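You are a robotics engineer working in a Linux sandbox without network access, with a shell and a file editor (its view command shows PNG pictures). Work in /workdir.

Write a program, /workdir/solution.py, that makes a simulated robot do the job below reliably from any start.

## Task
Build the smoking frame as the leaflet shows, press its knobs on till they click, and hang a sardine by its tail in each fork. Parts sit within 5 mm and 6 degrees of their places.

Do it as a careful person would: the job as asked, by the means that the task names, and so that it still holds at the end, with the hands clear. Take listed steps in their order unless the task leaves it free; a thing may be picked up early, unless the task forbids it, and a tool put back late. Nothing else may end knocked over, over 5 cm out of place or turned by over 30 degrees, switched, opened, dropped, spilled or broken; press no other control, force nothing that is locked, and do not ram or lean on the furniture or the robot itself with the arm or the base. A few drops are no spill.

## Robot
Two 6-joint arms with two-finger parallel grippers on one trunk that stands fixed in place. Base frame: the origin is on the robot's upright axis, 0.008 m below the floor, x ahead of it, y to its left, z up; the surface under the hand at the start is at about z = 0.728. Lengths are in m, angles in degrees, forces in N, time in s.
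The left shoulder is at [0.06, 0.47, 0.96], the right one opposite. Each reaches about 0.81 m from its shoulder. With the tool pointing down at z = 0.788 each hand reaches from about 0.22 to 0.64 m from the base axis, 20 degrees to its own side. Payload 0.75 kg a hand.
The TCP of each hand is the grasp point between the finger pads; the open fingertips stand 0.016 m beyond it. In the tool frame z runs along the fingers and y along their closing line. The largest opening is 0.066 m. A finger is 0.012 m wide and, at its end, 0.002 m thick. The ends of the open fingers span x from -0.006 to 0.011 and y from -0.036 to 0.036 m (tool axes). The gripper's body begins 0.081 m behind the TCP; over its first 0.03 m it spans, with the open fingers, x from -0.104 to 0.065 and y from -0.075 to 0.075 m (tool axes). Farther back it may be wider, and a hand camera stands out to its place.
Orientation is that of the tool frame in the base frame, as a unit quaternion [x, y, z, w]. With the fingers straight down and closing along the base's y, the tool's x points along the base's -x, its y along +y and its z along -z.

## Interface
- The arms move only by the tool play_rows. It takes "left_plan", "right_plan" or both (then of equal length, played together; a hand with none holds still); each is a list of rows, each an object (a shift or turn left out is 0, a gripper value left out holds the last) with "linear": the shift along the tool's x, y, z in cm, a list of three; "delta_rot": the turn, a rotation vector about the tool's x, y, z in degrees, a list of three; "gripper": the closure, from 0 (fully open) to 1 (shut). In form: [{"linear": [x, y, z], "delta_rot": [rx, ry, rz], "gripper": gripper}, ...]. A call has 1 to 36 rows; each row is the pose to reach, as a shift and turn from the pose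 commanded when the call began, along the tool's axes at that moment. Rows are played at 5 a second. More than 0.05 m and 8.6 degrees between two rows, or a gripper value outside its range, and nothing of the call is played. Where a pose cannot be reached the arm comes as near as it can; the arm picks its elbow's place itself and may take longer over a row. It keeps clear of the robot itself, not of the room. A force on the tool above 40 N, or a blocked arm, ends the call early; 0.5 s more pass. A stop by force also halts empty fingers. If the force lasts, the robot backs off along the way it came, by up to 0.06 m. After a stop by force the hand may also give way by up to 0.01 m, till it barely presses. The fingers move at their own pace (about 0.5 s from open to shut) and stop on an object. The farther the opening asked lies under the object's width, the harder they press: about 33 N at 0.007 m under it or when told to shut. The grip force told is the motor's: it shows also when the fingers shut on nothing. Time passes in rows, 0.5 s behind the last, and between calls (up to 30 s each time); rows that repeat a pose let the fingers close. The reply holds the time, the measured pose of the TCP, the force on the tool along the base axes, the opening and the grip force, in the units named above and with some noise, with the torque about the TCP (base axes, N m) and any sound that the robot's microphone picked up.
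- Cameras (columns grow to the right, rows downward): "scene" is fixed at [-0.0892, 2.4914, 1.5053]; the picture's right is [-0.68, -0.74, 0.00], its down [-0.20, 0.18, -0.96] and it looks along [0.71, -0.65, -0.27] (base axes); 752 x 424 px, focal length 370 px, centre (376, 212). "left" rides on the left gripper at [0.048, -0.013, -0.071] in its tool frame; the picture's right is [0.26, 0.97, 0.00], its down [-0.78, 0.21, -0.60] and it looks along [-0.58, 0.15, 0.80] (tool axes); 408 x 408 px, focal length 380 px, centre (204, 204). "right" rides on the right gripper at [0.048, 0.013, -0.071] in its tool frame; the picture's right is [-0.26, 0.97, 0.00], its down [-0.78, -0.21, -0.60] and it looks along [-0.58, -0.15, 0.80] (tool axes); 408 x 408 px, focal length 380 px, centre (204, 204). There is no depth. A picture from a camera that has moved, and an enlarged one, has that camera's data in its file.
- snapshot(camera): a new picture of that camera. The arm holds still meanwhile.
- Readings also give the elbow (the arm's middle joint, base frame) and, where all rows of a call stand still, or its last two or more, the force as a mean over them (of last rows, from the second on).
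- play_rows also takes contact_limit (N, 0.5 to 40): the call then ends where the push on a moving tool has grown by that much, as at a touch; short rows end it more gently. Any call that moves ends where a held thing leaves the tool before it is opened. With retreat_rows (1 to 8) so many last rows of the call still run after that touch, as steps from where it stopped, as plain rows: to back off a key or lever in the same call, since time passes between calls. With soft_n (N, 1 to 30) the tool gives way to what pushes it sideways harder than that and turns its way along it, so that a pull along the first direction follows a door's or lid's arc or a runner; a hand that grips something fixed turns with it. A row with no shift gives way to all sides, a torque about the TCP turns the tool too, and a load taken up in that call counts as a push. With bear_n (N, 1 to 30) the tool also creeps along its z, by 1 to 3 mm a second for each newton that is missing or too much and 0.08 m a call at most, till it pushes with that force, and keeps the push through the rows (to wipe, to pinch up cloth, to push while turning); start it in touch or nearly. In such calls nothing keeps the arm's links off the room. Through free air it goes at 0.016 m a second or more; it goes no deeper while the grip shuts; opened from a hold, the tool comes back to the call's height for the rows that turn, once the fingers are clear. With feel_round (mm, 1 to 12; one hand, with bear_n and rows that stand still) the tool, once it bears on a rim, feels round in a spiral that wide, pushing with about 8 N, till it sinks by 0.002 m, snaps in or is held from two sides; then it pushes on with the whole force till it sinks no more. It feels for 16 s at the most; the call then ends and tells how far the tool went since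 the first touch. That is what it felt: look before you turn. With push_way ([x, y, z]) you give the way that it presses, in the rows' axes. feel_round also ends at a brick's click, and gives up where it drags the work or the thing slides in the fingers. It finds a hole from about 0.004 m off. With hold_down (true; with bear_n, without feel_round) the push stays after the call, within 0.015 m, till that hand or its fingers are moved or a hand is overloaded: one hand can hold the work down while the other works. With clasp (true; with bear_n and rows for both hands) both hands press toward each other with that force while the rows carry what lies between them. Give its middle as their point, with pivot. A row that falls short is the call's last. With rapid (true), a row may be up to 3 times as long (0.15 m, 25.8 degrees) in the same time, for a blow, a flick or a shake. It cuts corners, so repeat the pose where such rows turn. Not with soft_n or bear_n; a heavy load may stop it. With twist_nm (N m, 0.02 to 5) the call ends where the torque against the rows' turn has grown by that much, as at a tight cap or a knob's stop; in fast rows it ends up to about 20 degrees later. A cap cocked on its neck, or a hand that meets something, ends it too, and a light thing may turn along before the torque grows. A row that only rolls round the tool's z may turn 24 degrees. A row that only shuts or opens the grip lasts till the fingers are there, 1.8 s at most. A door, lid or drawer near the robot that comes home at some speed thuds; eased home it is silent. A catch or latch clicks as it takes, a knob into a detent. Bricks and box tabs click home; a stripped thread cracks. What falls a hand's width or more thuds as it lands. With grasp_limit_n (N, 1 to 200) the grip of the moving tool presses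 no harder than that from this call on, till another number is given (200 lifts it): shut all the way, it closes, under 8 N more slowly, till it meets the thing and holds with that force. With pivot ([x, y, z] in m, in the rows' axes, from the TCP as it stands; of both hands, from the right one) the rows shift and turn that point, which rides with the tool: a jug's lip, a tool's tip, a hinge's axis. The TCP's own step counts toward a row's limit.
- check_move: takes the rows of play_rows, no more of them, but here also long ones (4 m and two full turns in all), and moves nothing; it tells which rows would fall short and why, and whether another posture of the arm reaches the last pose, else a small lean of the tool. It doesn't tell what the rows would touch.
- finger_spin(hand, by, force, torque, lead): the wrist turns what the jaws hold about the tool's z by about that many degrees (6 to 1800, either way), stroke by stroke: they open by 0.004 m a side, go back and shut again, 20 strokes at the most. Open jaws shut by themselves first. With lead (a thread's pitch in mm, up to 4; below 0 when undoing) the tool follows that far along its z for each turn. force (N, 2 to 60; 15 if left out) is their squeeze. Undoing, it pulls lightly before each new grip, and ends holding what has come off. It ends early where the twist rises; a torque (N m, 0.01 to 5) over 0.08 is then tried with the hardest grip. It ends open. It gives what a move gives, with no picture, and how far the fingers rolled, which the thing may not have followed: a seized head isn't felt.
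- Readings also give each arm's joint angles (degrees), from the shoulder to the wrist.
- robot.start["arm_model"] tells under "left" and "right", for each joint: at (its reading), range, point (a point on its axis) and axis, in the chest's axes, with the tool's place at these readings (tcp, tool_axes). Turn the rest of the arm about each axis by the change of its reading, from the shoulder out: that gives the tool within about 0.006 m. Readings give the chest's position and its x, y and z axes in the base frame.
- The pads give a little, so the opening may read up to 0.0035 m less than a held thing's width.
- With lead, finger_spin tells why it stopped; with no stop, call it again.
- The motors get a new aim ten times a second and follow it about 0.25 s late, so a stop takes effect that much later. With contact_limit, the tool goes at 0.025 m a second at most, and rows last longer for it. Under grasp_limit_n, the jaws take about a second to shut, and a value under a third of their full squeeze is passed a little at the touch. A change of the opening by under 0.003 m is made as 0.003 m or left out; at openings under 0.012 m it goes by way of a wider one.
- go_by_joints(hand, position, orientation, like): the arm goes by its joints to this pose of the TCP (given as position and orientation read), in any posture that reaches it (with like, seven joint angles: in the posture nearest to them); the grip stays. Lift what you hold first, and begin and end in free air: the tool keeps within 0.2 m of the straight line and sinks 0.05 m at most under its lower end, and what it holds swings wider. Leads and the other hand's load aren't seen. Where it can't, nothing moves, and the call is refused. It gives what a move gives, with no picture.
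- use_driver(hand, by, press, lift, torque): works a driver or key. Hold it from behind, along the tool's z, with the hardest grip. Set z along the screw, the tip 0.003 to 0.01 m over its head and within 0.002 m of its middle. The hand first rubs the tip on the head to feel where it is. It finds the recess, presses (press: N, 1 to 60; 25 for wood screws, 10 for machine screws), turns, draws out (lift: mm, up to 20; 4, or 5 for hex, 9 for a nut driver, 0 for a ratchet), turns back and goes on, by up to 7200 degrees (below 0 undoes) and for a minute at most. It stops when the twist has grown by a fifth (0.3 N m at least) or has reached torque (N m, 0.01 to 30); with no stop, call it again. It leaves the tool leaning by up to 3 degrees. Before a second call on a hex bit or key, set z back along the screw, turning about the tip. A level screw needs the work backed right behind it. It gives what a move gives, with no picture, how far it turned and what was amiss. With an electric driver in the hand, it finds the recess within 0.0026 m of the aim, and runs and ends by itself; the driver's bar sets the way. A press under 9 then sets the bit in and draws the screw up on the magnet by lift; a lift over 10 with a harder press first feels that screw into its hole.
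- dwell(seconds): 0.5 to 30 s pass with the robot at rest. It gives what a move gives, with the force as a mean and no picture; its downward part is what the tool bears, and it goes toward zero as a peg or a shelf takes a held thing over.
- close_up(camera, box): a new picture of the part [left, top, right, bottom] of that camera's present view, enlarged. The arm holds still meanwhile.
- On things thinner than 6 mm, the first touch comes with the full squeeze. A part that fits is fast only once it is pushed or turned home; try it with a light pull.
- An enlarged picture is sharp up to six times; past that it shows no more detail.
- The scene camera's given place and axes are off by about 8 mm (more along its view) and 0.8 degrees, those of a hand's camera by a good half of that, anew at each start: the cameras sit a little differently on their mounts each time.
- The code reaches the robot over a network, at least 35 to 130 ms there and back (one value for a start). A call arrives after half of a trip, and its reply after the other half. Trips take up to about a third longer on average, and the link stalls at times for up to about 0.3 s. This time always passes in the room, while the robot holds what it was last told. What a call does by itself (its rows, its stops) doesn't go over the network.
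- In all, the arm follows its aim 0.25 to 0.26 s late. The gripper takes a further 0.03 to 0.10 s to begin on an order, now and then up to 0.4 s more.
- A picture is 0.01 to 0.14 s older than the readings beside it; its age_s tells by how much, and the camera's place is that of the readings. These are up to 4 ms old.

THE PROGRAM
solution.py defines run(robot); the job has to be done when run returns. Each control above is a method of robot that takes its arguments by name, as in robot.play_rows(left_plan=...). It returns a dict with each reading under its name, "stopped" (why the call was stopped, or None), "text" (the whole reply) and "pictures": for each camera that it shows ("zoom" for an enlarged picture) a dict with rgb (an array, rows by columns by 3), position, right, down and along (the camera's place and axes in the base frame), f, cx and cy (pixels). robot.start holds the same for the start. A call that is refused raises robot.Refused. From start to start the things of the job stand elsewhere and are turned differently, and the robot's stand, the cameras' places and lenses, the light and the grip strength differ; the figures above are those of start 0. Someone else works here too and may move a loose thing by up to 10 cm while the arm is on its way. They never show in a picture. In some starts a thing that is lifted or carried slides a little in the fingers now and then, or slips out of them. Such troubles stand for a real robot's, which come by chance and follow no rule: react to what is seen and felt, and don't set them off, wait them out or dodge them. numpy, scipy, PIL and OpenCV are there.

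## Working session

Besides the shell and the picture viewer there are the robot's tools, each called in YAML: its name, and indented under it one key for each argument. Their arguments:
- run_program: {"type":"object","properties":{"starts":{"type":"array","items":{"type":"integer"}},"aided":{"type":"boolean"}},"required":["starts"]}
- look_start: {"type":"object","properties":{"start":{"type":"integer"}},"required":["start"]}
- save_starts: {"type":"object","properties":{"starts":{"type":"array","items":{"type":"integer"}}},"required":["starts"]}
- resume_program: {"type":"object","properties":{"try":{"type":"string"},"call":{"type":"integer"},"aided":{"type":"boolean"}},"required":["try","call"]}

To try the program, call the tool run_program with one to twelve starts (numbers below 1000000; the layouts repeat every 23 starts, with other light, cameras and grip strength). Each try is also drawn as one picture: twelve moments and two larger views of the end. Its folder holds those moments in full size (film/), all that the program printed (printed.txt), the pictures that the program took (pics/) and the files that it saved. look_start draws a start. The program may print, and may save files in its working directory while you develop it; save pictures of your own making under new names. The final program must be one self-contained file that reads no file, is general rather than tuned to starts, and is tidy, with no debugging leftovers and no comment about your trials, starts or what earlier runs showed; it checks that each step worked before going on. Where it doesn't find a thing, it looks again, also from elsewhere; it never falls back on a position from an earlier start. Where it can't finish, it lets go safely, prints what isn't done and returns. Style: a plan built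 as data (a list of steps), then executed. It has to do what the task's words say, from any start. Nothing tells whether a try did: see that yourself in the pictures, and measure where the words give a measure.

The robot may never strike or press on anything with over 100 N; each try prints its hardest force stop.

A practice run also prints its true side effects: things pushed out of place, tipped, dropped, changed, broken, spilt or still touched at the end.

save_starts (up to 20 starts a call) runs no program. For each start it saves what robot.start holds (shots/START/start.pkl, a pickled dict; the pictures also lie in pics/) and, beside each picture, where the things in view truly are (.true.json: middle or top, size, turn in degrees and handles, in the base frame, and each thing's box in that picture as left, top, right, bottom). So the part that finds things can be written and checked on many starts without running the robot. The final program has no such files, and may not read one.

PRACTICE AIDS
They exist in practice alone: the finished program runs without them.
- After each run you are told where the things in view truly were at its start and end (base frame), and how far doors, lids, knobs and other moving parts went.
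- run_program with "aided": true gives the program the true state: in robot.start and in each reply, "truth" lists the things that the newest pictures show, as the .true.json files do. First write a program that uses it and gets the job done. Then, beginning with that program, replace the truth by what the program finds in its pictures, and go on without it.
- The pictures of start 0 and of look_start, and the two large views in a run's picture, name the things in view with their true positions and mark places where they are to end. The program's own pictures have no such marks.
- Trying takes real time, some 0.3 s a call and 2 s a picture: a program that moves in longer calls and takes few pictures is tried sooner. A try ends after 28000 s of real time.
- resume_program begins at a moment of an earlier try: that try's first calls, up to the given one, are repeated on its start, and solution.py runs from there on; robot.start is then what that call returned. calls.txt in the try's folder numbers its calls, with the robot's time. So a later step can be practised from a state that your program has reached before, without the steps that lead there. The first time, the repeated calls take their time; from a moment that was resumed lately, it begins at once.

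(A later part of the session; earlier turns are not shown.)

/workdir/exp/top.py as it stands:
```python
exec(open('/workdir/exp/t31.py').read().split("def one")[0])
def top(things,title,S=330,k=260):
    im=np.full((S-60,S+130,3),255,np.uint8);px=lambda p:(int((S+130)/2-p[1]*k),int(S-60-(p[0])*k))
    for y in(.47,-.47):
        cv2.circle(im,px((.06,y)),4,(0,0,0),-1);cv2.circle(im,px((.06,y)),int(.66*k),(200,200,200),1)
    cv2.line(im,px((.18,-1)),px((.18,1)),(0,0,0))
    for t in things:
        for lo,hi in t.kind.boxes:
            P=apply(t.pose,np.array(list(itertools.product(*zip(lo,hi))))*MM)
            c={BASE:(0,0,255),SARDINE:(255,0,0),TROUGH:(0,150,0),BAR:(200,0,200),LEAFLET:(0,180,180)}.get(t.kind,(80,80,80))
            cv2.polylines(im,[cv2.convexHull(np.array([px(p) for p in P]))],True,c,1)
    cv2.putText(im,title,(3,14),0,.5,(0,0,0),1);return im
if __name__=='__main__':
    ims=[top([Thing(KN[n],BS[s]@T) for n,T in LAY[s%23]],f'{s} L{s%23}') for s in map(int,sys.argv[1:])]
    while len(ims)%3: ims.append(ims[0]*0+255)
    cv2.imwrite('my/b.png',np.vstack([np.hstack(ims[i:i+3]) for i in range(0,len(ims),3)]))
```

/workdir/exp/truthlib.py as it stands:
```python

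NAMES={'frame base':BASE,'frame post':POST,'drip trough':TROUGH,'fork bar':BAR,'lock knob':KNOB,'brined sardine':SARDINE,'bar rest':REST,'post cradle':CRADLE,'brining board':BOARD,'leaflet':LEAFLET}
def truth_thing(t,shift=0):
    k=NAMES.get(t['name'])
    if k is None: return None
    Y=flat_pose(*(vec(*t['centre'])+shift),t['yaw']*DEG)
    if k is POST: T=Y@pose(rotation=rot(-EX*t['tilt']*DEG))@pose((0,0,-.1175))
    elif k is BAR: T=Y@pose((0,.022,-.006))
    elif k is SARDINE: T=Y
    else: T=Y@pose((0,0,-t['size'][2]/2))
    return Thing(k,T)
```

View /workdir/runs/060_start4022/film.png

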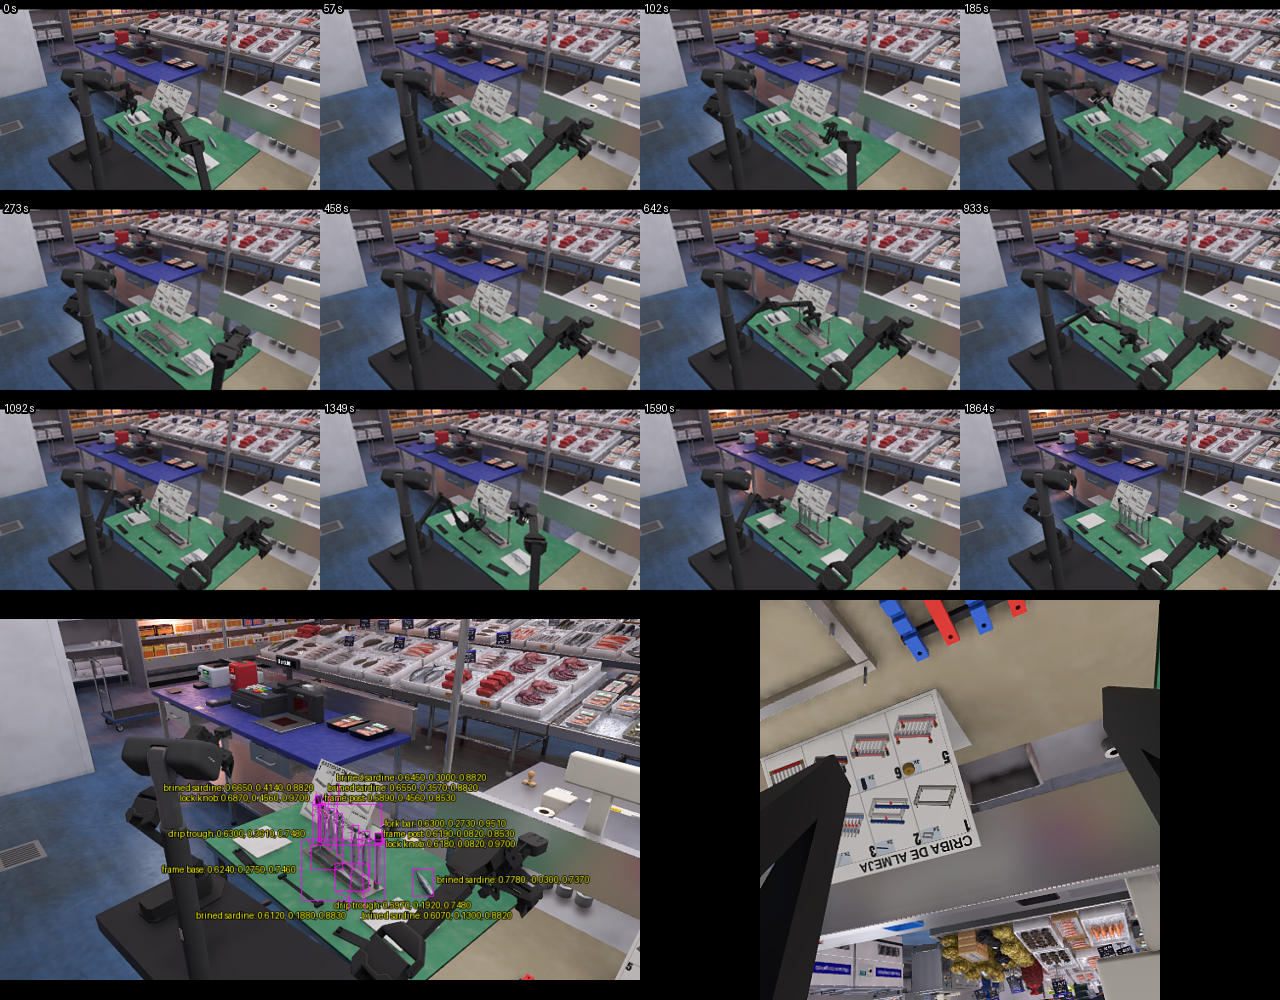

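```bash
cd /workdir && cat src/i_plan.py
```

```text
# ---------------------------------------------------------------------------
# Choosing the arm, the grip and the way for a step
# ---------------------------------------------------------------------------

Option = collections.namedtuple("Option", "cost postures way")
Choice = collections.namedtuple("Choice", "cost arm thing grip pick put", defaults=[None])
BACK_OFF = offset(z=-60)
HOVER = 8 * MM * EZ


def cheapest(options):
    return min(filter(None, options), key=lambda option: option.cost, default=None)


def lifted(tool):
    """The tool's poses that lift a thing clear."""
    return [shifted(tool, 0.025 * EZ), shifted(tool @ BACK_OFF, 0.025 * EZ)]


class Planner:
    FOOTING = 0.17   # how far from its middle the base rubs on the mat

    def __init__(self, room):
        self.room, self.rng = room, np.random.default_rng(2)
        self.whim = 0   # chance added to costs, so that a step that failed is tried in another way

    @staticmethod
    def strain(arm, q, margin):
        """How ill a posture suits fine work."""
        return ((20 * DEG / q[4]) ** 6 + (32 * DEG / (q[2] - arm.kin.crank)) ** 4
                + (2 * margin / arm.kin.slack(q)) ** 2 + 2 * (not arm.steady(q)))

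    def rate(self, arm, tools, opening, gauge, way=None, margin=4 * DEG):
        """The best postures that take the tool through these poses, or None."""
        options = []
        for q in arm.kin.solutions(tools[0], margin):
            run = [q]
            for T in tools[1:]:
                q = arm.kin.nearest(T, q, margin)
                if q is None or np.abs(q - run[-1]).max() > 50 * DEG or q[4] * run[0][4] < 0:
                    break
                run.append(q)
            else:
                options.append(Option(max(self.strain(arm, q, margin) for q in run) + 0.1 * (q[3] ** 2 + q[5] ** 2), run, way))
        best = cheapest(options)
        if best is None or best.cost > 15:
            return None
        balls = np.vstack([self.room.balls(arm, q, opening) for q in best.postures])
        swelling = (gauge(balls) / balls[:, 3]).min()
        if swelling < 0.15:
            return None
        return best._replace(cost=best.cost + 5 * max(1 - swelling, 0) ** 2 + self.whim * self.rng.random())

    def lift(self, arm, where, grip, gauge):
        """How the arm takes a thing up from this pose with a grip, or lays it down there; None if it can't."""
        tool = where @ grip.tool
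        if tool[2, 2] > -0.45 or abs(tool[2, 1]) > 0.7:
            return None
        option = self.rate(arm, [tool @ BACK_OFF, tool] + lifted(tool), grip.opening, gauge, where)
        return option and option._replace(cost=option.cost + grip.cost + 6 * tool[2, 1] ** 2)

    def picks(self, arm, thing):
        """For each grip with which the arm can take the thing up, how."""
        gauge, options = self.room.gauge(without=[thing]), []
        for roll, (k, grip) in itertools.product(thing.rolls, enumerate(thing.kind.grips)):
            if abs(roll * grip.tool[0, 1]) < 1 and (option := self.lift(arm, thing.pose @ spin(EX, roll), grip, gauge)):
                options.append((k, option._replace(cost=option.cost + abs(roll) / 5)))
        return dict(sorted(options, key=lambda pair: -pair[1].cost))

    def putting(self, arm, step):
        """A function that tells how the arm can put a thing in its place with a grip, if it can."""
        place, gauge, known = step.place(), self.room.gauge(without=[arm.held, step.thing]), {}

        def best(grip):
            options = []
            for way in (way for way in step.ways if way.facing * (way.core[0][1] @ grip.tool[:, 2]) >= 0):
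                tools = [place @ T @ grip.tool for T in way.path]
                key = (tools[0].round(4) + 0.0).tobytes()
                if key not in known:
                    known[key] = self.rate(arm, tools + [tools[-1] @ BACK_OFF], grip.opening, gauge)
                if known[key]:
                    options.append(known[key]._replace(cost=known[key].cost + way.cost, way=way))
            return cheapest(options)
        return lambda grip: best(grip) if grip.cost < MAKESHIFT else None

    def table(self, steps, things):
        """For each step and each thing, the best choice or None."""
        choices = [[[] for _ in things] for _ in steps]
        for arm in self.room.arms:
            picks = [self.picks(arm, thing) for thing in things]
            for step, row in zip(steps, choices):
                putting = self.putting(arm, step)
                puts = {k: putting(step.kind.grips[k]) for k in set().union(*picks)}
                for thing, options, cell in zip(things, picks, row):
                    cell += [Choice(pick.cost + puts[k].cost, arm, thing, step.kind.grips[k], pick, puts[k])
                             for k, pick in options.items() if puts[k]]
        return [[cheapest(cell) for cell in row] for row in choices]

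    def match(self, steps, things):
        """Share the things out among the steps; for each step, its thing and the choice, if there is one."""
        table = self.table(steps[:len(things)], things)
        costs = [[choice.cost if choice else 100 + 20 * step.urgent() for choice in row] for step, row in zip(steps, table)]
        _, order = optimize.linear_sum_assignment(costs)
        return [(step, things[k], row[k]) for step, row, k in zip(steps, table, order)]

    def puts(self, step):
        """The cost, the arm and the grip of each way to put a thing in its place, the best one first."""
        return sorted(((put.cost + grip.cost, arm, grip) for arm in self.room.arms
                       for grip, put in zip(step.kind.grips, map(self.putting(arm, step), step.kind.grips)) if put),
                      key=lambda way: way[0])

    def pressing(self, knob):
        """How to bring shut fingers over a knob."""
        gauge, choices = self.room.gauge(), []
        for arm, grip in itertools.product(self.room.arms, knob_presses()):
            option = self.rate(arm, [knob.pose @ grip.tool @ BACK_OFF, knob.pose @ grip.tool], 0, gauge)
            if option:
                choices.append(Choice(option.cost + grip.cost, arm, knob, grip, option))
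        if not choices:
            raise Trouble("no hand reaches the knob")
        return cheapest(choices)

    def regrip(self, step):
        """How a hand grips a sardine that hangs far out on its fork and carries it down the fork's slope, or None."""
        sardine, choices, gauge = step.thing, [], self.room.gauge(without=[step.thing])
        inward = step.place()[:3, 1] - 0.1 * EZ
        shift = inward * (inward @ (step.place()[:3, 3] - sardine.point(*step.tip)))
        way = [2 * MM * EZ, shift + 3 * MM * EZ, shift + 0.5 * MM * EZ]
        for arm, grip in itertools.product(self.room.arms, SARDINE.grips):
            tool = sardine.pose @ grip.tool
            tools = [tool @ BACK_OFF, tool, shifted(tool, way[1]), shifted(tool, shift) @ BACK_OFF]
            if option := self.rate(arm, tools, grip.opening, gauge, way):
                choices.append(Choice(option.cost + grip.cost, arm, sardine, grip, option))
        return cheapest(choices)

    def holds(self, thing):
        """Each way in which a hand can take the thing up."""
        return [Choice(pick.cost, arm, thing, thing.kind.grips[k], pick) for arm in self.room.arms for k, pick in self.picks(arm, thing).items()]

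    def roundabout(self, step, things, limit):
        """How to take up one of the things so that it can be handed over for the step, or None."""
        for thing in things:
            if (holds := self.holds(thing)) and (relay := self.relay(step, holds, limit)):
                return relay[0]
        return None

    def hemmed_in(self, frame):
        """The things that lie in the base's way, or that no hand will take up once the posts stand."""
        things = self.room.things
        self.room.things = things + [Thing(POST, step.place()) for step in frame.steps if step.kind is POST]
        found = [thing for thing in things if thing.kind in (TROUGH, KNOB, SARDINE)
                 and (self.in_lane(frame, thing) or all(hold.cost > MAKESHIFT for hold in self.holds(thing)))]
        self.room.things = things
        return found

    def in_lane(self, frame, thing, where=None):
        """Whether this is a trough that lies where a base that stands end on and far off has to be swung round."""
        x, y, _ = np.abs(apply(inv(frame.base.pose), thing.balls(where)[:, :3])).T
        far_off = self.room.remoteness(frame.base.pose[:3, 3]) > 0.615
        return thing.kind is TROUGH and frame.end_on() and far_off and np.any((x < 0.45) & (y < 0.28))

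    def bite(self, sardine, grip, tool):
        """How far the worse fingertip reaches below the place where its pad would touch the sardine, mm."""
        x, across = grip.tool[0, 3] / MM, tool[:3, 1] @ sardine.pose[:3, 1:3] * (1, FLATNESS)
        touch = girth(x) * unit(across) * (1, FLATNESS)
        return min(sardine.point(x, *side * touch)[2] - apply(tool, [(edge * MM, side * grip.width / 2, 16 * MM) for edge in (-2, 8)])[:, 2].min()
                   for side in (1, -1)) / MM

    def handles(self, thing):
        """Each grip by which a thing can be drawn, with how the thing is moved by the fingers' shutting."""
        if thing.kind is not SARDINE:
            return [(grip, np.eye(4)) for grip in thing.kind.handles]
        level, found = thing.level, []
        for grip in SARDINE.handles:
            tool = shifted(level @ grip.tool, grip.tool[0, 3] * thing.pose[2, 0] * EZ)
            bite = self.bite(thing, grip, shifted(tool, -min(self.room.headroom(tool, grip.width + 5 * MM), 0) * EZ))
            if bite > -2:
                tool = shifted(tool, max(2 * MM - self.room.headroom(tool, grip.opening), 0) * EZ)
                skew = math.atan(-grip.tool[0, 1] / grip.tool[1, 1])
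                found.append((grip._replace(tool=inv(thing.pose) @ tool, cost=grip.cost + max(3 - bite, 0) ** 2 / 2),
                              turned(level, EZ * skew, thing.point(55 * np.sign(grip.tool[0, 3]), 0, 0)) @ inv(thing.pose)))
        return found

    def tracks(self, thing, ignored, start, point=0 * EZ):
        """The ways, as poses a centimetre apart, on which a thing slides when this point of it is drawn."""
        blocks = self.room.blocks([thing] + ignored)
        rim = thing.kind.shape.outline(apply(inv(thing.pose), 9 * EZ))[0][::12]
        rim = np.vstack([rim, apply(inv(thing.pose), apply(thing.pose, rim) * (1, 1, 0) + (self.room.table + 4 * MM) * EZ)])
        least = np.minimum(distances(blocks, apply(thing.pose, rim)) - MM, 8 * MM)
        for heading in SPINS:
            track, pull = [start], 0.01 * heading[:3, 0]
            while len(track) < 18:
                across = np.cross(EZ, track[-1][:3, :3] @ point)
                turn = across @ pull / (across @ across + self.FOOTING ** 2) if thing.kind is BASE else 0
                where = shifted(turned(track[-1], EZ * turn, apply(track[-1], point)), pull)
                points = apply(where, rim)
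                if np.any(distances(blocks, points) < least) or distances(self.room.mat, points).max() > 0:
                    break
                track = track + [where]
                if len(track) > 3 and len(track) % 2 == 0:
                    yield track

    def shifts(self, thing, ignored, longest):
        """By how much a thing can be slid in a straight line."""
        shifts = ((track[-1] - track[0])[:3, 3] for track in self.tracks(thing, ignored, thing.pose))
        return [shift for shift in shifts if norm(shift) < longest]

    def drag(self, parts, fault, pushed=()):
        """How to slide some joined parts so that the fault of the first one's pose gets much smaller, or None.

        The pushed things may lie in the way. A sardine is held clear of the boards' edges meanwhile,
        and is tipped over at the end if it doesn't lie flat.
        """
        thing, best, tracks = parts[0], None, {}
        rise = (self.room.table + 0.03 - thing.pose[2, 3]) * EZ * (thing.kind is SARDINE)
        ignored = self.room.all(BOARD) if thing.kind is SARDINE else [*parts, *pushed]
        endings = [[spin(EX, way * angle) for angle in (10, 20, 30)] for way in (1, -1)] if abs((thing.pose - thing.level)[2, 1]) > 0.5 else [[]]
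        rate = functools.partial(self.rate, margin=1.5 * DEG)
        for part, arm in itertools.product(parts, self.room.arms):
            gauge, free = self.room.gauge(without=[part]), self.room.gauge(without=parts)
            for grip, swing in self.handles(part) if part is thing or part.kind is POST else ():
                tool = part.pose @ grip.tool
                start = tool[2, 2] < -0.4 and rate(arm, [tool @ BACK_OFF, tool], grip.opening, gauge)
                if not start:
                    continue
                local = inv(swing @ thing.pose) @ tool
                point = apply(local, vec(2.5, 0, 9) * MM).round(2) * (thing.kind is BASE)
                key = (*point, *swing[:2].round(3).ravel())
                if key not in tracks:
                    tracks[key] = sorted(((fault(track[-1]) + len(track) / 5, track) for track in self.tracks(thing, ignored, swing @ thing.pose, point)
                                          if fault(track[-1]) < fault(thing.level) - 3), key=lambda pair: pair[0])
                for (cost, track), ending in itertools.product(tracks[key], endings):
                    if best and cost + grip.cost + start.cost > best.cost:
                        break
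                    tools = [shifted(where @ local, rise) for where in track + [track[-1] @ T for T in ending]]
                    option = rate(arm, [tool @ BACK_OFF, tool] + tools[2:-1:2] + [tools[-1], tools[-1] @ BACK_OFF], grip.opening, free)
                    cost += grip.cost + max(start.cost, option.cost) if option else math.inf
                    if cost < (best.cost if best else math.inf):
                        best = Choice(cost, arm, part, grip, option._replace(way=[inv(tool) @ T for T in tools]))
        return best

    def hook(self, sardine):
        """How shut fingertips bear on the far slope of a sardine that lies across their way and draw it nearer, or None."""
        arm = min(self.room.arms, key=lambda arm: norm(arm.kin.shoulder - sardine.middle))
        out, across = unit((sardine.middle - arm.kin.shoulder) * (1, 1, 0)), sardine.level[:3, 1]
        pull, hinge = -unit(out + across * np.sign(across @ out)), np.cross(EZ, out)
        shifts = [shift for shift in self.shifts(sardine, self.room.all(BOARD), 0.08) if unit(shift) @ pull > 0.87]
        if abs(across @ out) < 0.65 or not shifts:
            return None
        shift, gauge, choices = max(shifts, key=pull.dot), self.room.gauge(without=[sardine]), []
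        for x, slope, lean in itertools.product((-50, -20, 10, 30), (10, 17, 24, 31, 38), (35, 42, 45, 47)):
            skin = np.array([sardine.point(x, *T[:2, 0] * (1, FLATNESS) * girth(x)) for T in SPINS + list(SPINS @ spin(EZ, 10))])
            touch = skin[np.argmax(skin @ rot(hinge * slope * DEG) @ EZ)]
            tool = pose(touch + HOVER, axes_zy(rot(-hinge * lean * DEG) @ -EZ, hinge)) @ pose(-FINGERTIP)
            way = [shifted(turned(tool, hinge * share * 14 * DEG, touch + HOVER), share * shift - HOVER) for share in np.linspace(0, 1, 8)]
            tools = [turned(tool, hinge * 9 * DEG, touch) @ BACK_OFF, tool, way[-1], shifted(way[-1], 0.05 * EZ)]
            if option := self.rate(arm, tools, 0, gauge, [inv(tool) @ T for T in way], 0.1 * DEG):
                cost = option.cost + 4 + abs(x + 20) / 20 + (24 / slope) ** 2
                choices.append(Choice(cost, arm, sardine, Grip(inv(sardine.pose) @ tool, 0, 0, 0), option))
        return cheapest(choices)

    def rake(self, thing):
        """How a hand takes up a post and with its foot draws nearer a thing that lies beyond the fingers' reach, or None."""
        room, choices = self.room, []
        beneath = [board for board in room.all(BOARD) if any(map(board.covers, thing.balls()[:, :3]))]
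        shifts = self.shifts(thing, beneath, 0.12) + self.shifts(thing, room.all(BOARD) + room.all(SARDINE), 0.04)
        shifts = [shift for shift in shifts if thing.kind is TROUGH or abs(unit(shift) @ thing.level[:3, 1]) > 0.69]
        shift = min([0 * EZ] + shifts, key=lambda shift: room.remoteness(thing.middle + shift))
        if not shift.any() or room.remoteness(thing.middle) < 0.7:
            return None
        start = (thing.point(45 * np.sign(shift @ thing.pose[:3, 0]), 0, 12) if thing.kind is TROUGH
                 else thing.point(-20, 0, 0) - 0.05 * unit(shift))
        start[2], shift = room.table + 12 * MM, shift + 0.02 * unit(shift)
        for post in room.all(POST):
            gauge, free = room.gauge(without=[post]), room.gauge(without=[post, thing])
            holds = {(hold.arm, *hold.grip.tool[2].round(3)): hold for hold in sorted(self.holds(post), key=lambda hold: -hold.cost)}
            for hold, lean, turn in itertools.product(holds.values(), (25, 35, 45), SPINS):
                hinge = unit(np.cross(start - hold.arm.kin.shoulder, EZ))
                tool = pose(start, rot(hinge * lean * DEG)) @ turn @ hold.grip.tool
                tools = [shifted(tool, by) for by in (0.06 * EZ, 0 * EZ, shift, shift + 0.06 * EZ)]
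                if self.rate(hold.arm, tools[:2], hold.grip.width, gauge) and (option := self.rate(hold.arm, tools, hold.grip.width, free, tools)):
                    choices.append(hold._replace(cost=hold.cost + option.cost + lean / 10, put=option))
        return cheapest(choices)

    def shove(self, board):
        """How open fingertips push a board back toward its first place, or None if it is near enough or they can't."""
        choices, gauge, astray = [], self.room.gauge(), apply(inv(board.pose), board.home[:3, 3]) / MM
        for grip, arm in itertools.product(BOARD.handles if norm(astray) > 32 else (), self.room.arms):
            inward = -unit(grip.tool[:3, 3] * (1, 1, 0)).round()
            tool, distance = board.pose @ grip.tool, astray @ inward
            way = [board.pose @ offset(*inward * by) @ grip.tool for by in np.linspace(0, distance + 10, 8)]
            if distance > 15 and self.rate(arm, [tool @ BACK_OFF, tool], grip.opening, gauge):
                option = self.rate(arm, [tool @ BACK_OFF] + way, grip.opening, self.room.gauge(without=[board]), [inv(tool) @ T for T in way])
                choices.append(option and Choice(option.cost + grip.cost - distance, arm, board, grip, option))
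        return cheapest(choices)

    def draw_nearer(self, things):
        """How to slide one of these things to where a hand can take it up well, or None; the nearest that none can comes first."""
        room, shoulders = self.room, [arm.kin.shoulder for arm in self.room.arms]
        marks = vec((-70, 0, 0), (30, 0, 0), (-20, 30, 0), (-20, -30, 0)) * MM
        for thing in sorted(things, key=lambda thing: (bool(self.holds(thing)), cdist([thing.middle], shoulders).min())):
            tools = np.array([grip.tool for grip in thing.kind.grips if (thing.level @ grip.tool)[2, 2] < -0.8]).reshape(-1, 4, 4)
            wrists = tools[:, :3, 3] - tools[:, :3, 2] * room.arms[0].kin.hand
            blocks = room.blocks([thing] + room.all(BOARD))

            def fault(where):
                astride = any(len({board.covers(mark) for mark in apply(where, marks)}) > 1 for board in room.all(BOARD))
                return (200 * max(cdist(apply(where, wrists), shoulders).min(initial=1) - 0.55, 0)
                        + 100 * max(0.03 - distances(blocks, apply(where, marks)).min(), 0)
                        + 6 * astride + 6 * (gap(where, thing.pose)[0] < 0.025))
            if choice := cheapest([self.drag([thing], fault), thing.kind is SARDINE and not self.holds(thing) and self.hook(thing)]):
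                return choice
        return None

    def bring_round(self, frame, pushed=()):
        """How to slide the frame to lie across the way ahead: near, but with room to reach through it to forks that face away."""
        base = frame.base
        x, across = (0.55, EY) if frame.faces_away() else (0.44, -EY)

        def fault(where):
            shift, swing = where[:2, 3] - (x, base.pose[1, 3]), (where[:3, 0] - across) * SOCKET_X * MM
            return 280 * norm([shift[0], 0.35 * shift[1], swing[0], 0.5 * swing[1]])
        return self.drag(frame.whole(), fault, pushed)

    def landings(self, thing):
        """Poses in which the thing can be laid on the mat or on its rest; the nearer ones first."""
        room, rng, chart = self.room, np.random.default_rng(3), Chart((0.1, -1.1), (1.1, 1.1), 0.005)
        free = np.minimum(chart.distances(room.blocks([thing]), room.table + 0.01), -chart.distances(room.mat, room.table))
        spots = rng.uniform((0.25, -0.7, 0), (0.75, 0.7, 2 * math.pi), (60000, 3))
        found = [rest.pose @ offset(z=REST_HEIGHT) @ turn for rest in room.all(REST) if thing.kind is BAR for turn in SPINS[::9]]
        for rest in thing.kind.rests[:2]:
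            x, y, _, radius = thing.balls(rest).T
            balls = (spots[:, :1] + 1j * spots[:, 1:2]) + (x + 1j * y) * np.exp(1j * spots[:, 2:])
            fits = spots[(chart.at(free, np.dstack([balls.real, balls.imag])) - radius).min(1) > 0.015]
            _, unlike = np.unique((fits / (0.03, 0.04, 20 * DEG)).round(), axis=0, return_index=True)
            found += [flat_pose(x, y, room.table, yaw) @ rest for x, y, yaw in fits[unlike]]
        return sorted(found, key=lambda where: norm(where[:2, 3] - (0.3, 0)) + 0.15 * rng.random())

    def aside(self, hold, frame):
        """How a thing is laid down near the robot with this hold, or None."""
        gauge, wheres = self.room.gauge(without=[hold.thing]), self.landings(hold.thing)
        options = (self.lift(hold.arm, where, hold.grip, gauge) for where in wheres if not self.in_lane(frame, hold.thing, where))
        return next((option for option in options if option and option.cost < hold.grip.cost + 3), None)

    def relay(self, step, holds, limit=math.inf):
        """The best of these holds on a thing and how to lay it down, for a hand to put it in its place at less than the limit; or None."""
        thing, found = holds[0].thing, []
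        gauge = self.room.gauge(without=[thing])
        onward = [way for way in self.puts(step) if way[0] < limit]
        holds = sorted(holds, key=lambda hold: hold.cost)
        for where in self.landings(thing) if onward else []:
            ups = ((cost, self.lift(arm, where, grip, gauge)) for cost, arm, grip in onward)
            up = next((2 * cost + option.cost for cost, option in ups if option), None)
            for hold in holds if up else []:
                turn = min(step.kind.turns, key=lambda T: (where @ T @ hold.grip.tool)[2, 2])
                down = self.lift(hold.arm, where @ turn, hold.grip, gauge)
                if down:
                    found.append((hold.cost + down.cost + up, hold, down))
                    break
            if len(found) >= 25:
                break
        return min(found, key=lambda way: way[0])[1:] if found else None
```

```bash
cd /workdir && cat src/j_work.py
```

```text
# ---------------------------------------------------------------------------
# Doing the steps
# ---------------------------------------------------------------------------

class Job:
    TRIES = 14
    LOOKS = (0.5, 0), (0.44, 0.3), (0.36, 0.8)   # for each look, the score that counts as seen and how much wider it is

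    def __init__(self, robot):
        self.eyes = Finder(robot)
        self.room = self.eyes.room
        self.planner = Planner(self.room)
        self.frame = Frame()
        self.lost = []
        self.errand, self.fumbles = None, 0   # the choice by which the held thing was taken, and how often it was offered up

    def reach(self, choice):
        """Bring the fingers to a thing, after a last look at it; returns the tool's pose there."""
        arm, thing, grip = choice.arm, choice.thing, choice.grip
        self.eyes.park(self.room.other(arm))
        self.eyes.travel(arm, choice.pick.postures[0])
        built_in = thing in self.frame.whole()
        start, local = (inv(thing.pose) @ arm.kin.forward(q) for q in choice.pick.postures[:2])
        fit = self.eyes.measure([arm.snapshot()], thing, pose((thing.pose @ local)[:3, 3]), (3, 3, 0.7, 0, 0, 1.5), keep=built_in)
        if norm(fit.x[:3]) > (10 if built_in else 7) * MM:
            raise Lost(thing) if built_in or fit.score < 0.6 else Trouble("it lies elsewhere")
        tool = arm.kin.within_reach(fit.pose @ local)
        near, arm.way_out = between(tool, fit.pose @ start, 1 / 3), [fit.pose @ start]
        arm.line(near, grip=grip.opening)
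        arm.settle(near, frame=tool[:3, :3])
        arm.line(tool, step=0.005)
        arm.settle(tool, (1.5, 1, 1), (1.5, 1.5, 1.5), frame=tool[:3, :3], tries=2)
        if (held_up := (arm.tool - tool)[2, 3]) > 2.8 * MM:
            tool = shifted(tool, (held_up + 0.5 * MM) * EZ)
            arm.line(tool, free=False)
        return tool

    def gather(self, arm, grip, tool):
        """Narrow the fingers on a sardine by stages, while their tips come down to where it lies."""
        widths = np.linspace(grip.opening, grip.width + 5 * MM, 4)
        for wider, width in zip(widths, [*widths[1:], widths[-1]]):
            sink = min(self.room.headroom(tool, wider), self.room.headroom(tool, width), 12 * MM) + (-MM if wider > width else MM)
            arm.line(shifted(tool, -sink * EZ), grip=width, free=False, grasp_limit_n=SARDINE.squeeze)

    def slide(self, choice, parts):
        """Draw some joined parts over the table."""
        arm, grip = choice.arm, choice.grip
        print('  slide', arm.side, choice.thing.kind.name, round(choice.cost, 1), (grip.tool[:3, 3] / MM).round(), np.arcsin(grip.tool[2, :2]) / DEG, (choice.pick.postures[1] / DEG).round(), 'call', self.eyes.robot.n)  # DEBUG
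        tool = self.reach(choice)
        if choice.thing.kind is SARDINE:
            self.gather(arm, grip, tool)
        self.lost.append(parts[0])
        arm.shut(choice.thing.kind.squeeze)
        before = arm.tool
        if arm.width > 0.4 * grip.width - MM:
            arm.haul([before @ T for T in choice.pick.way])
        change = flat_pose(*arm.tool[:2, 3], 0, yaw_of(arm.tool @ inv(before))) @ flat_pose(*-before[:2, 3], 0, 0)
        for part in parts:
            part.pose = change @ part.pose
        print('  slid', parts[0].pose[:3, 3], yaw_of(parts[0].pose) / DEG)  # DEBUG
        arm.way_out = [arm.tool @ BACK_OFF]
        arm.open(grip.opening)
        arm.withdraw()

    def stirred(self, thing):
        """What may move when a thing is pushed."""
        return [board for board in self.room.all(BOARD) if norm(board.middle - thing.middle) < 0.3] + [thing]

    def push(self, choice, force):
        """Move a thing over the table with the fingertips, which bear down with this force meanwhile."""
        arm, thing = choice.arm, choice.thing
        print('  slide PUSH', arm.side, thing.kind.name, round(choice.cost, 1), (choice.grip.tool[:3, 3] / MM).round(), (choice.pick.postures[1] / DEG).round(), 'call', self.eyes.robot.n)  # DEBUG
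        tool = self.reach(choice)
        self.lost += self.stirred(thing)
        arm.stroke([tool @ T for T in choice.pick.way], FINGERTIP, force)
        thing.pose = shifted(thing.pose, (arm.tool - tool)[:3, 3] * (1, 1, 0))
        arm.way_out = [shifted(arm.tool, 0.05 * EZ)]
        arm.withdraw()

    def draw(self, choice):
        """Slide a loose thing as planned, or as a closer look at it suggests."""
        if self.eyes.inspect(choice.thing) < 0.42:
            raise Lost(choice.thing)
        choice = self.planner.draw_nearer([choice.thing]) or choice
        if choice.grip.width:
            self.slide(choice, [choice.thing])
        else:
            self.push(choice, 4)

    def tidy(self, step):
        """Push back a board that a sardine took along."""
        if step.tries < 5 and (choice := cheapest(map(self.planner.shove, self.room.all(BOARD)))):
            self.push(choice, 0)
        else:
            step.done = True

    def take(self, choice):
        """Grip a thing and lift it."""
        arm, thing = choice.arm, choice.thing
        tool = self.reach(choice)
        arm.held, thing.grip, self.errand, self.fumbles = thing, choice.grip, choice, 0
        arm.shut(thing.kind.squeeze)
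        arm.check_hold()
        arm.line(*lifted(tool))
        arm.way_out = []

    def rake(self, thing):
        """Draw a thing nearer with a post, and put the post back; False if that can't be done."""
        choice = self.planner.rake(thing)
        if choice:
            arm = choice.arm
            print('  slide RAKE', arm.side, thing.kind.name, round(choice.cost, 1), [T[:3, 3].round(3) for T in choice.put.way], 'call', self.eyes.robot.n)  # DEBUG
            self.take(choice)
            self.eyes.travel(arm, choice.put.postures[0])
            self.lost += self.stirred(thing)
            arm.line(*choice.put.way, step=0.005, free=False)
            self.set_down(arm, choice.pick)
        return bool(choice)

    def clear(self, step):
        """Lay aside a thing that bars the base's way, or that the posts would bar the way to."""
        if arm := self.room.holder():
            self.set_down(arm, self.planner.aside(self.errand, self.frame) or self.errand.pick)
        things = self.planner.hemmed_in(self.frame) if step.tries < 11 else []
        remote = [thing for thing in things if thing.kind is TROUGH or self.room.remoteness(thing.home[:3, 3]) > 0.765]
        holds = (cheapest(self.planner.holds(thing)) for thing in things)
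        if hold := next((hold for hold in holds if hold and self.planner.aside(hold, self.frame)), None):
            self.take(hold)
        elif drag := self.planner.draw_nearer(remote):
            self.draw(drag)
        elif not any(map(self.rake, remote)):
            step.done = True

    def loose(self, kind):
        return [thing for thing in self.room.all(kind) if thing not in self.frame.whole()]

    def awkward(self, steps, choice):
        """Whether the frame should stand elsewhere for these steps, while it can still be slid."""
        if steps[0].kind is POST:
            return self.frame.end_on()
        if steps[0].kind is BAR and not self.frame.faces_away():
            return not choice or choice.cost > 6
        return not self.frame.parts(SARDINE) and not all(any(cost < 6.5 for cost, _, _ in self.planner.puts(step)) for step in steps)

    def fetch(self, step):
        """Take up a thing for the step or, where the hands don't reach, slide it or the frame nearer."""
        planner, frame = self.planner, self.frame
        steps = [other for other in frame.steps if other.kind is step.kind and not other.thing]
        things = self.loose(step.kind)
        if not things:
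            self.eyes.complete()
            raise Missing(f"no {step.kind.name} was at hand")
        astray = [thing for thing in things if step.beside(thing)]
        things, light = astray or things, astray + self.loose(KNOB)
        pairs = planner.match(steps, things)
        handiest, _, choice = next((pair for pair in pairs if pair[2] or pair[0].urgent()), pairs[0])
        step.x, handiest.x = handiest.x, step.x
        if step.tries < 5 and self.awkward(steps, choice) and (drag := planner.bring_round(frame)):
            self.slide(drag, frame.whole())
            return
        if not choice:
            choice = planner.roundabout(step, [thing for _, thing, _ in pairs], math.inf)
        elif choice.put.cost > 4 + 2 * step.tries:
            choice = planner.roundabout(step, [choice.thing], choice.put.cost - 2) or choice
        if choice:
            self.take(choice)
        elif drag := planner.draw_nearer(things):
            self.draw(drag)
        elif not frame.parts(SARDINE) and (drag := planner.bring_round(frame, light)):
            self.lost += light
            self.slide(drag, frame.whole())
        else:
            raise Trouble("no hand can bring it")

    def compare(self, watcher, step, thing, expected, sigma):
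        """Measure a thing against its place; expected() tells its likely pose and the frame of sigma."""
        used = []
        for least, widening in self.LOOKS:
            spots = [spot + widening * (spot - spot.mean(0)) for spot in step.spots(thing)]
            pictures = self.eyes.photograph(watcher, [thing] + step.mates(), spots, step.rises, used)
            measure = functools.partial(self.eyes.measure, pictures, least=least)
            used += pictures
            try:
                step.sight_place(measure)
                thing.pose, frame = expected()
                return measure(thing, frame, sigma)
            except Lost as lost:
                missing = lost.thing
        raise Lost(missing)

    def observe(self, arm, step):
        """Let the other hand's camera find how the held thing stands to its place."""
        arm.check_hold()
        thing = arm.held
        thing.pose = arm.tool @ inv(thing.grip.tool)
        self.compare(self.room.other(arm), step, thing, lambda: (thing.pose, arm.tool @ offset(z=10)), step.slip)
        thing.grip = thing.grip._replace(tool=inv(thing.pose) @ arm.tool)

    @staticmethod
    def feel_toward(arm, start, end):
        """Go on in short stages; False if something stands in the way."""
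        stages = math.ceil(gap(start, end)[0] / 0.011)
        for k in range(stages):
            goal = between(start, end, (k + 1) / stages)
            arm.line(goal, step=0.0025, free=False)
            lag = (goal - arm.tool)[:3, 3] @ unit((end - start)[:3, 3])
            print('   lag', round(lag / MM, 1), ((goal - arm.tool)[:3, 3] / MM).round(1), arm.force)  # DEBUG
            if lag > 5 * MM:
                return False
        return True

    def put(self, arm, step, option):
        """Bring the held thing into its place."""
        thing, way = arm.held, option.way
        tools = functools.partial(step.tools, thing=thing)
        self.eyes.travel(arm, option.postures[0])
        arm.bound_for = option.postures
        self.observe(arm, step)
        if np.any(vec(*gap(arm.tool, tools(way.path)[0])) > (15 * MM, 10 * DEG)):
            raise Trouble("it has shifted in the hand")
        entry = tools(way.entry)
        if entry:
            for tool in entry + tools(way.core)[:1]:
                arm.line(tool)
                arm.way_out.insert(0, tool)
            self.observe(arm, step)
        for _ in range(4):
            hover, gate, end = tools(way.core)
            distance, angle = gap(arm.tool, hover)
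            print('  hover off', round(distance / MM, 1), round(angle / DEG, 1))  # DEBUG
            if distance < 8 * MM and angle < 6 * DEG:
                arm.way_out = [gate, hover] + entry[::-1]
                arm.line(hover, gate, step=0.004)
                arm.settle(gate, step.slack, step.twist_slack, apply(inv(thing.grip.tool), vec(*step.tip) * MM), step.place()[:3, :3])
                if self.feel_toward(arm, gate, end):
                    self.observe(arm, step)
                    if step.met(thing, way.core[-1]):
                        break
                arm.line(gate, free=False)
            arm.line(hover)
            arm.way_out = entry[::-1]
            self.observe(arm, step)
        else:
            raise Trouble("it does not go in")
        if way.close:
            arm.line(*tools(way.close), step=0.003, turn=2 * DEG, free=False)

    def let_go(self, arm):
        thing = arm.held
        thing.pose = arm.tool @ inv(thing.grip.tool)
        arm.open(thing.grip.opening)
        arm.held, arm.bound_for, arm.way_out = None, [], [arm.tool @ BACK_OFF]
        arm.withdraw()

    def set_down(self, arm, option):
        """Lay the held thing on the mat."""
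        tool = option.way @ arm.held.grip.tool
        self.eyes.travel(arm, option.postures[-1])
        arm.way_out = lifted(tool)
        arm.line(lifted(tool)[0], shifted(tool, 11 * MM * EZ))
        self.feel_toward(arm, shifted(tool, 11 * MM * EZ), shifted(tool, MM * EZ))
        self.let_go(arm)

    def confirm(self, step):
        """Look whether a thing that was let go sits in its place."""
        thing = step.thing

        def expected():
            seat = step.seat(thing)
            return seat, pose(apply(seat, vec(*step.tip) * MM), step.place()[:3, :3])
        try:
            miss = self.compare(step.watcher, step, thing, expected, step.play).x[:6] / np.repeat((MM, DEG), 3)
        except Lost as lost:
            if lost.thing is not thing:
                raise
            self.eyes.relocate(thing)
            step.thing = None
            raise Trouble("it has fallen") from None
        print('  sits', miss.round(1))  # DEBUG
        if np.any(np.abs(miss) > step.allowed):
            step.thing = None
            raise Trouble("it sits askew")
        if step.kind is SARDINE and miss[1] < -5:
            if step.redone < 3 and (choice := self.planner.regrip(step)):
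                step.redone, step.watcher = step.redone + 1, self.room.other(choice.arm)
                self.hang_deeper(choice)
                return
            thing.pose = step.seat(thing)
        step.done = True

    def hang_deeper(self, choice):
        """Grip a sardine that hangs far out on its fork again and carry it inward."""
        arm, sardine = choice.arm, choice.thing
        tool = self.reach(choice)
        arm.held, sardine.grip = sardine, choice.grip
        with contextlib.suppress(Trouble):
            arm.shut(SARDINE.squeeze)
            arm.line(*(shifted(tool, by) for by in choice.pick.way), step=0.003, free=False)
        self.let_go(arm)
        self.frame.reopen(Review)

    def attempt(self, step):
        """Take up a thing for the step and put it in its place or, if that hand can't, hand it over."""
        if not self.room.holder():
            self.fetch(step)
        arm = self.room.holder()
        if not arm:
            return
        thing, step.watcher = arm.held, self.room.other(arm)
        self.eyes.park(step.watcher)
        option = self.errand.put and self.planner.putting(arm, step)(thing.grip)
        print('  put', step.x, arm.side, option and (round(option.cost, 1), (option.postures[-2] / DEG).round()), 'call', self.eyes.robot.n)  # DEBUG
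        self.fumbles += 1
        if option and self.fumbles % 3:
            self.put(arm, step, option)
            step.thing = thing
            self.let_go(arm)
            self.frame.reopen(Review)
        else:
            relay = self.planner.relay(step, [self.errand._replace(grip=thing.grip)])
            self.set_down(arm, relay[1] if relay else self.errand.pick)

    def bring(self, step):
        if not step.thing:
            self.attempt(step)
        if step.thing:
            self.confirm(step)

    def press(self, step):
        """Press a knob on with the fingertips till it clicks; one that has clicked before may still be fast."""
        choice = self.planner.pressing(self.frame.part(KNOB, step.x))
        arm, point = choice.arm, apply(inv(choice.grip.tool), (KNOB_HEIGHT + 6) * MM * EZ)
        print('  press', arm.side, round(choice.cost, 1), (choice.pick.postures[1] / DEG).round())  # DEBUG
        above = self.reach(choice)
        arm.way_out.insert(0, above)
        touching = shifted(above, -8 * MM * EZ)
        arm.line(touching, step=0.003, free=False)
        step.force = arm.press(touching, point, step.force + 9 if step.force else 60) or step.force
        arm.withdraw()
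        if not step.force:
            raise Trouble("it did not click")
        step.done = True

    def review(self, step):
        """Have each sardine looked at once more, since hanging one may upset another."""
        self.frame.reopen(HangSardine)
        step.done = True

    def recover(self, step):
        """Draw the hands back into free air, and find again what has moved or fallen, unless it may have fallen into its place."""
        for arm in self.room.arms:
            arm.bound_for = []
            if (thing := arm.held) and not arm.holds():
                self.let_go(arm)
                self.lost.append(thing)
            arm.withdraw()
        while self.lost:
            thing = self.lost[0]
            if thing in self.frame.whole():
                group = self.frame.group([self.frame.base] + self.frame.parts(TROUGH))
                group.members = self.frame.whole()
                self.eyes.relocate(group)
                self.frame.move(group.pose, group.members)
            elif not any(arm.held is thing for arm in self.room.arms):
                if not step.beside(thing):
                    self.eyes.relocate(thing)
                if step.beside(thing):
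                    step.thing, step.watcher = thing, step.watcher or self.room.arms[0]
            self.lost = [other for other in self.lost if other is not thing]

    def build(self):
        self.frame.base = self.eyes.survey()
        while self.frame.open_steps():
            step = self.frame.open_steps()[0]
            if step.tries >= self.TRIES:
                raise Trouble(f"{step} keeps failing")
            self.planner.whim = 0.7 * max(step.tries - 1, 0)
            step.tries += 0.5
            print(step, 'try', step.tries, 'call', self.eyes.robot.n)  # DEBUG
            try:
                self.recover(step)
                getattr(self, step.action)(step)
            except Trouble as trouble:
                print(f"{step}: {trouble}")
                step.tries += self.TRIES / 3 if isinstance(trouble, Missing) else 0.5
                if isinstance(trouble, Lost):
                    self.lost.append(trouble.thing.members[0])
            if step.done:
                step.tries = 0
            if not self.room.holder() and any([arm.hear("pop") for arm in self.room.arms]):
                print("A knob has come loose")
                self.frame.reopen(SetKnob, PressKnob)

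    def clear_hands(self):
        """Put back what is still held, and take both hands away."""
        for arm in sorted(self.room.arms, key=lambda arm: bool(arm.held)):
            with contextlib.suppress(Trouble):
                arm.withdraw()
                if arm.held:
                    self.set_down(arm, self.errand.pick)
            with contextlib.suppress(Trouble):
                self.eyes.park(arm)


def run(robot):
    job = Job(robot)
    try:
        job.build()
    except Trouble as trouble:
        print(f"Giving up: {trouble}")
    job.clear_hands()
    for step in job.frame.open_steps():
        print(f"Not done: {step}")
```

```bash
cd /workdir && cat exp/q.sh; ls runs/060_start4022 | head -20; cat exp/state.py; cat exp/plan.py | head -50
```

```text
#!/bin/bash
# troubles only
cd /workdir; for f in runs/$1_start*/out.txt; do echo "== ${f:5:-8} $(grep END $f)"; grep -v "^ \| try \|^END\|^\[" $f | sed 's/ mm along the frame//' | cut -c1-150 | uniq -c; done
calls.txt
film
film.png
imgs.pkl
log.pkl
out.txt
pics
printed.txt
solution.py
import os; os.environ['OMP_NUM_THREADS']='1';os.environ['OPENBLAS_NUM_THREADS']='1'
import sys; sys.path.insert(0,'/workdir')
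from off import *
exec(open('/workdir/exp/truthlib.py').read())
KN={k.name:k for k in NAMES.values()}
def job(run,call=10**9):
    log,pics=load(run);J=Job(Fake(log,pics));R=J.room
    S=[e['kw'] for e in log if e['name']=='note' and 'state' in e['kw'] and e['n']<=call][-1]
    R.things=[Thing(KN[n],T) for n,T,g in S['state']];R.mat,R.unknown,R.table=S['mat'],S['unknown'],S['table']
    for t,(n,T,g) in zip(R.things,S['state']): t.grip=g and Grip(*g)
    for s,k in zip(J.frame.steps,S['steps']):
        if k is not None: s.thing=R.things[k];s.done=True
    J.frame.base=R.all(BASE)[0]
    for s in J.frame.steps:
        if s.thing:
            x=apply(inv(J.frame.base.pose),s.thing.middle)[0]/MM;o=min([o for o in J.frame.steps if o.kind is s.kind],key=lambda o:abs(o.x-x));s.x,o.x=o.x,s.x
    for a in R.arms:
        d=dict(S['arms'][a.side]);a.learn(d.pop('errors'));h=d.pop('held');a.__dict__.update(d);a.held=None if h is None else R.things[h]
    return J
def say(c):
    if not c: return None
    T=c.thing.pose@c.grip.tool
    return f'{c.arm.side} {c.thing.kind.name} cost {c.cost:.1f} at {(c.grip.tool[:3,3]/MM).round()} skew {math.degrees(math.atan(-c.grip.tool[0,1]/(c.grip.tool[1,1]+1e-9))):.0f} lean/roll {(np.arcsin(T[2,:2])/DEG).round()} q {(c.pick.postures[1]/DEG).round()}'+(f' n {len(c.pick.way)}' if isinstance(c.pick.way,list) else '')
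exec(open('/workdir/exp/state.py').read())
exec('def top'+open('/workdir/exp/top.py').read().split('def top')[1].split("if __name__")[0])
ims=[]
for a in sys.argv[1:]:
    r,_,n=a.partition(':');J=job(r,int(n or 10**9));im=top(J.room.things,a,460,380)
    T,h=J.room.mat;P=apply(inv(T[0]),np.array([(1,1,0),(1,-1,0),(-1,-1,0),(-1,1,0)])*h[0])
    cv2.polylines(im,[np.array([(int(295-p[1]*380),int(400-p[0]*380)) for p in P])],True,(0,200,0),1);ims.append(im)
while len(ims)%2: ims.append(ims[0]*0+255)
cv2.imwrite('my/b.png',np.vstack([np.hstack(ims[i:i+2]) for i in range(0,len(ims),2)]))
```

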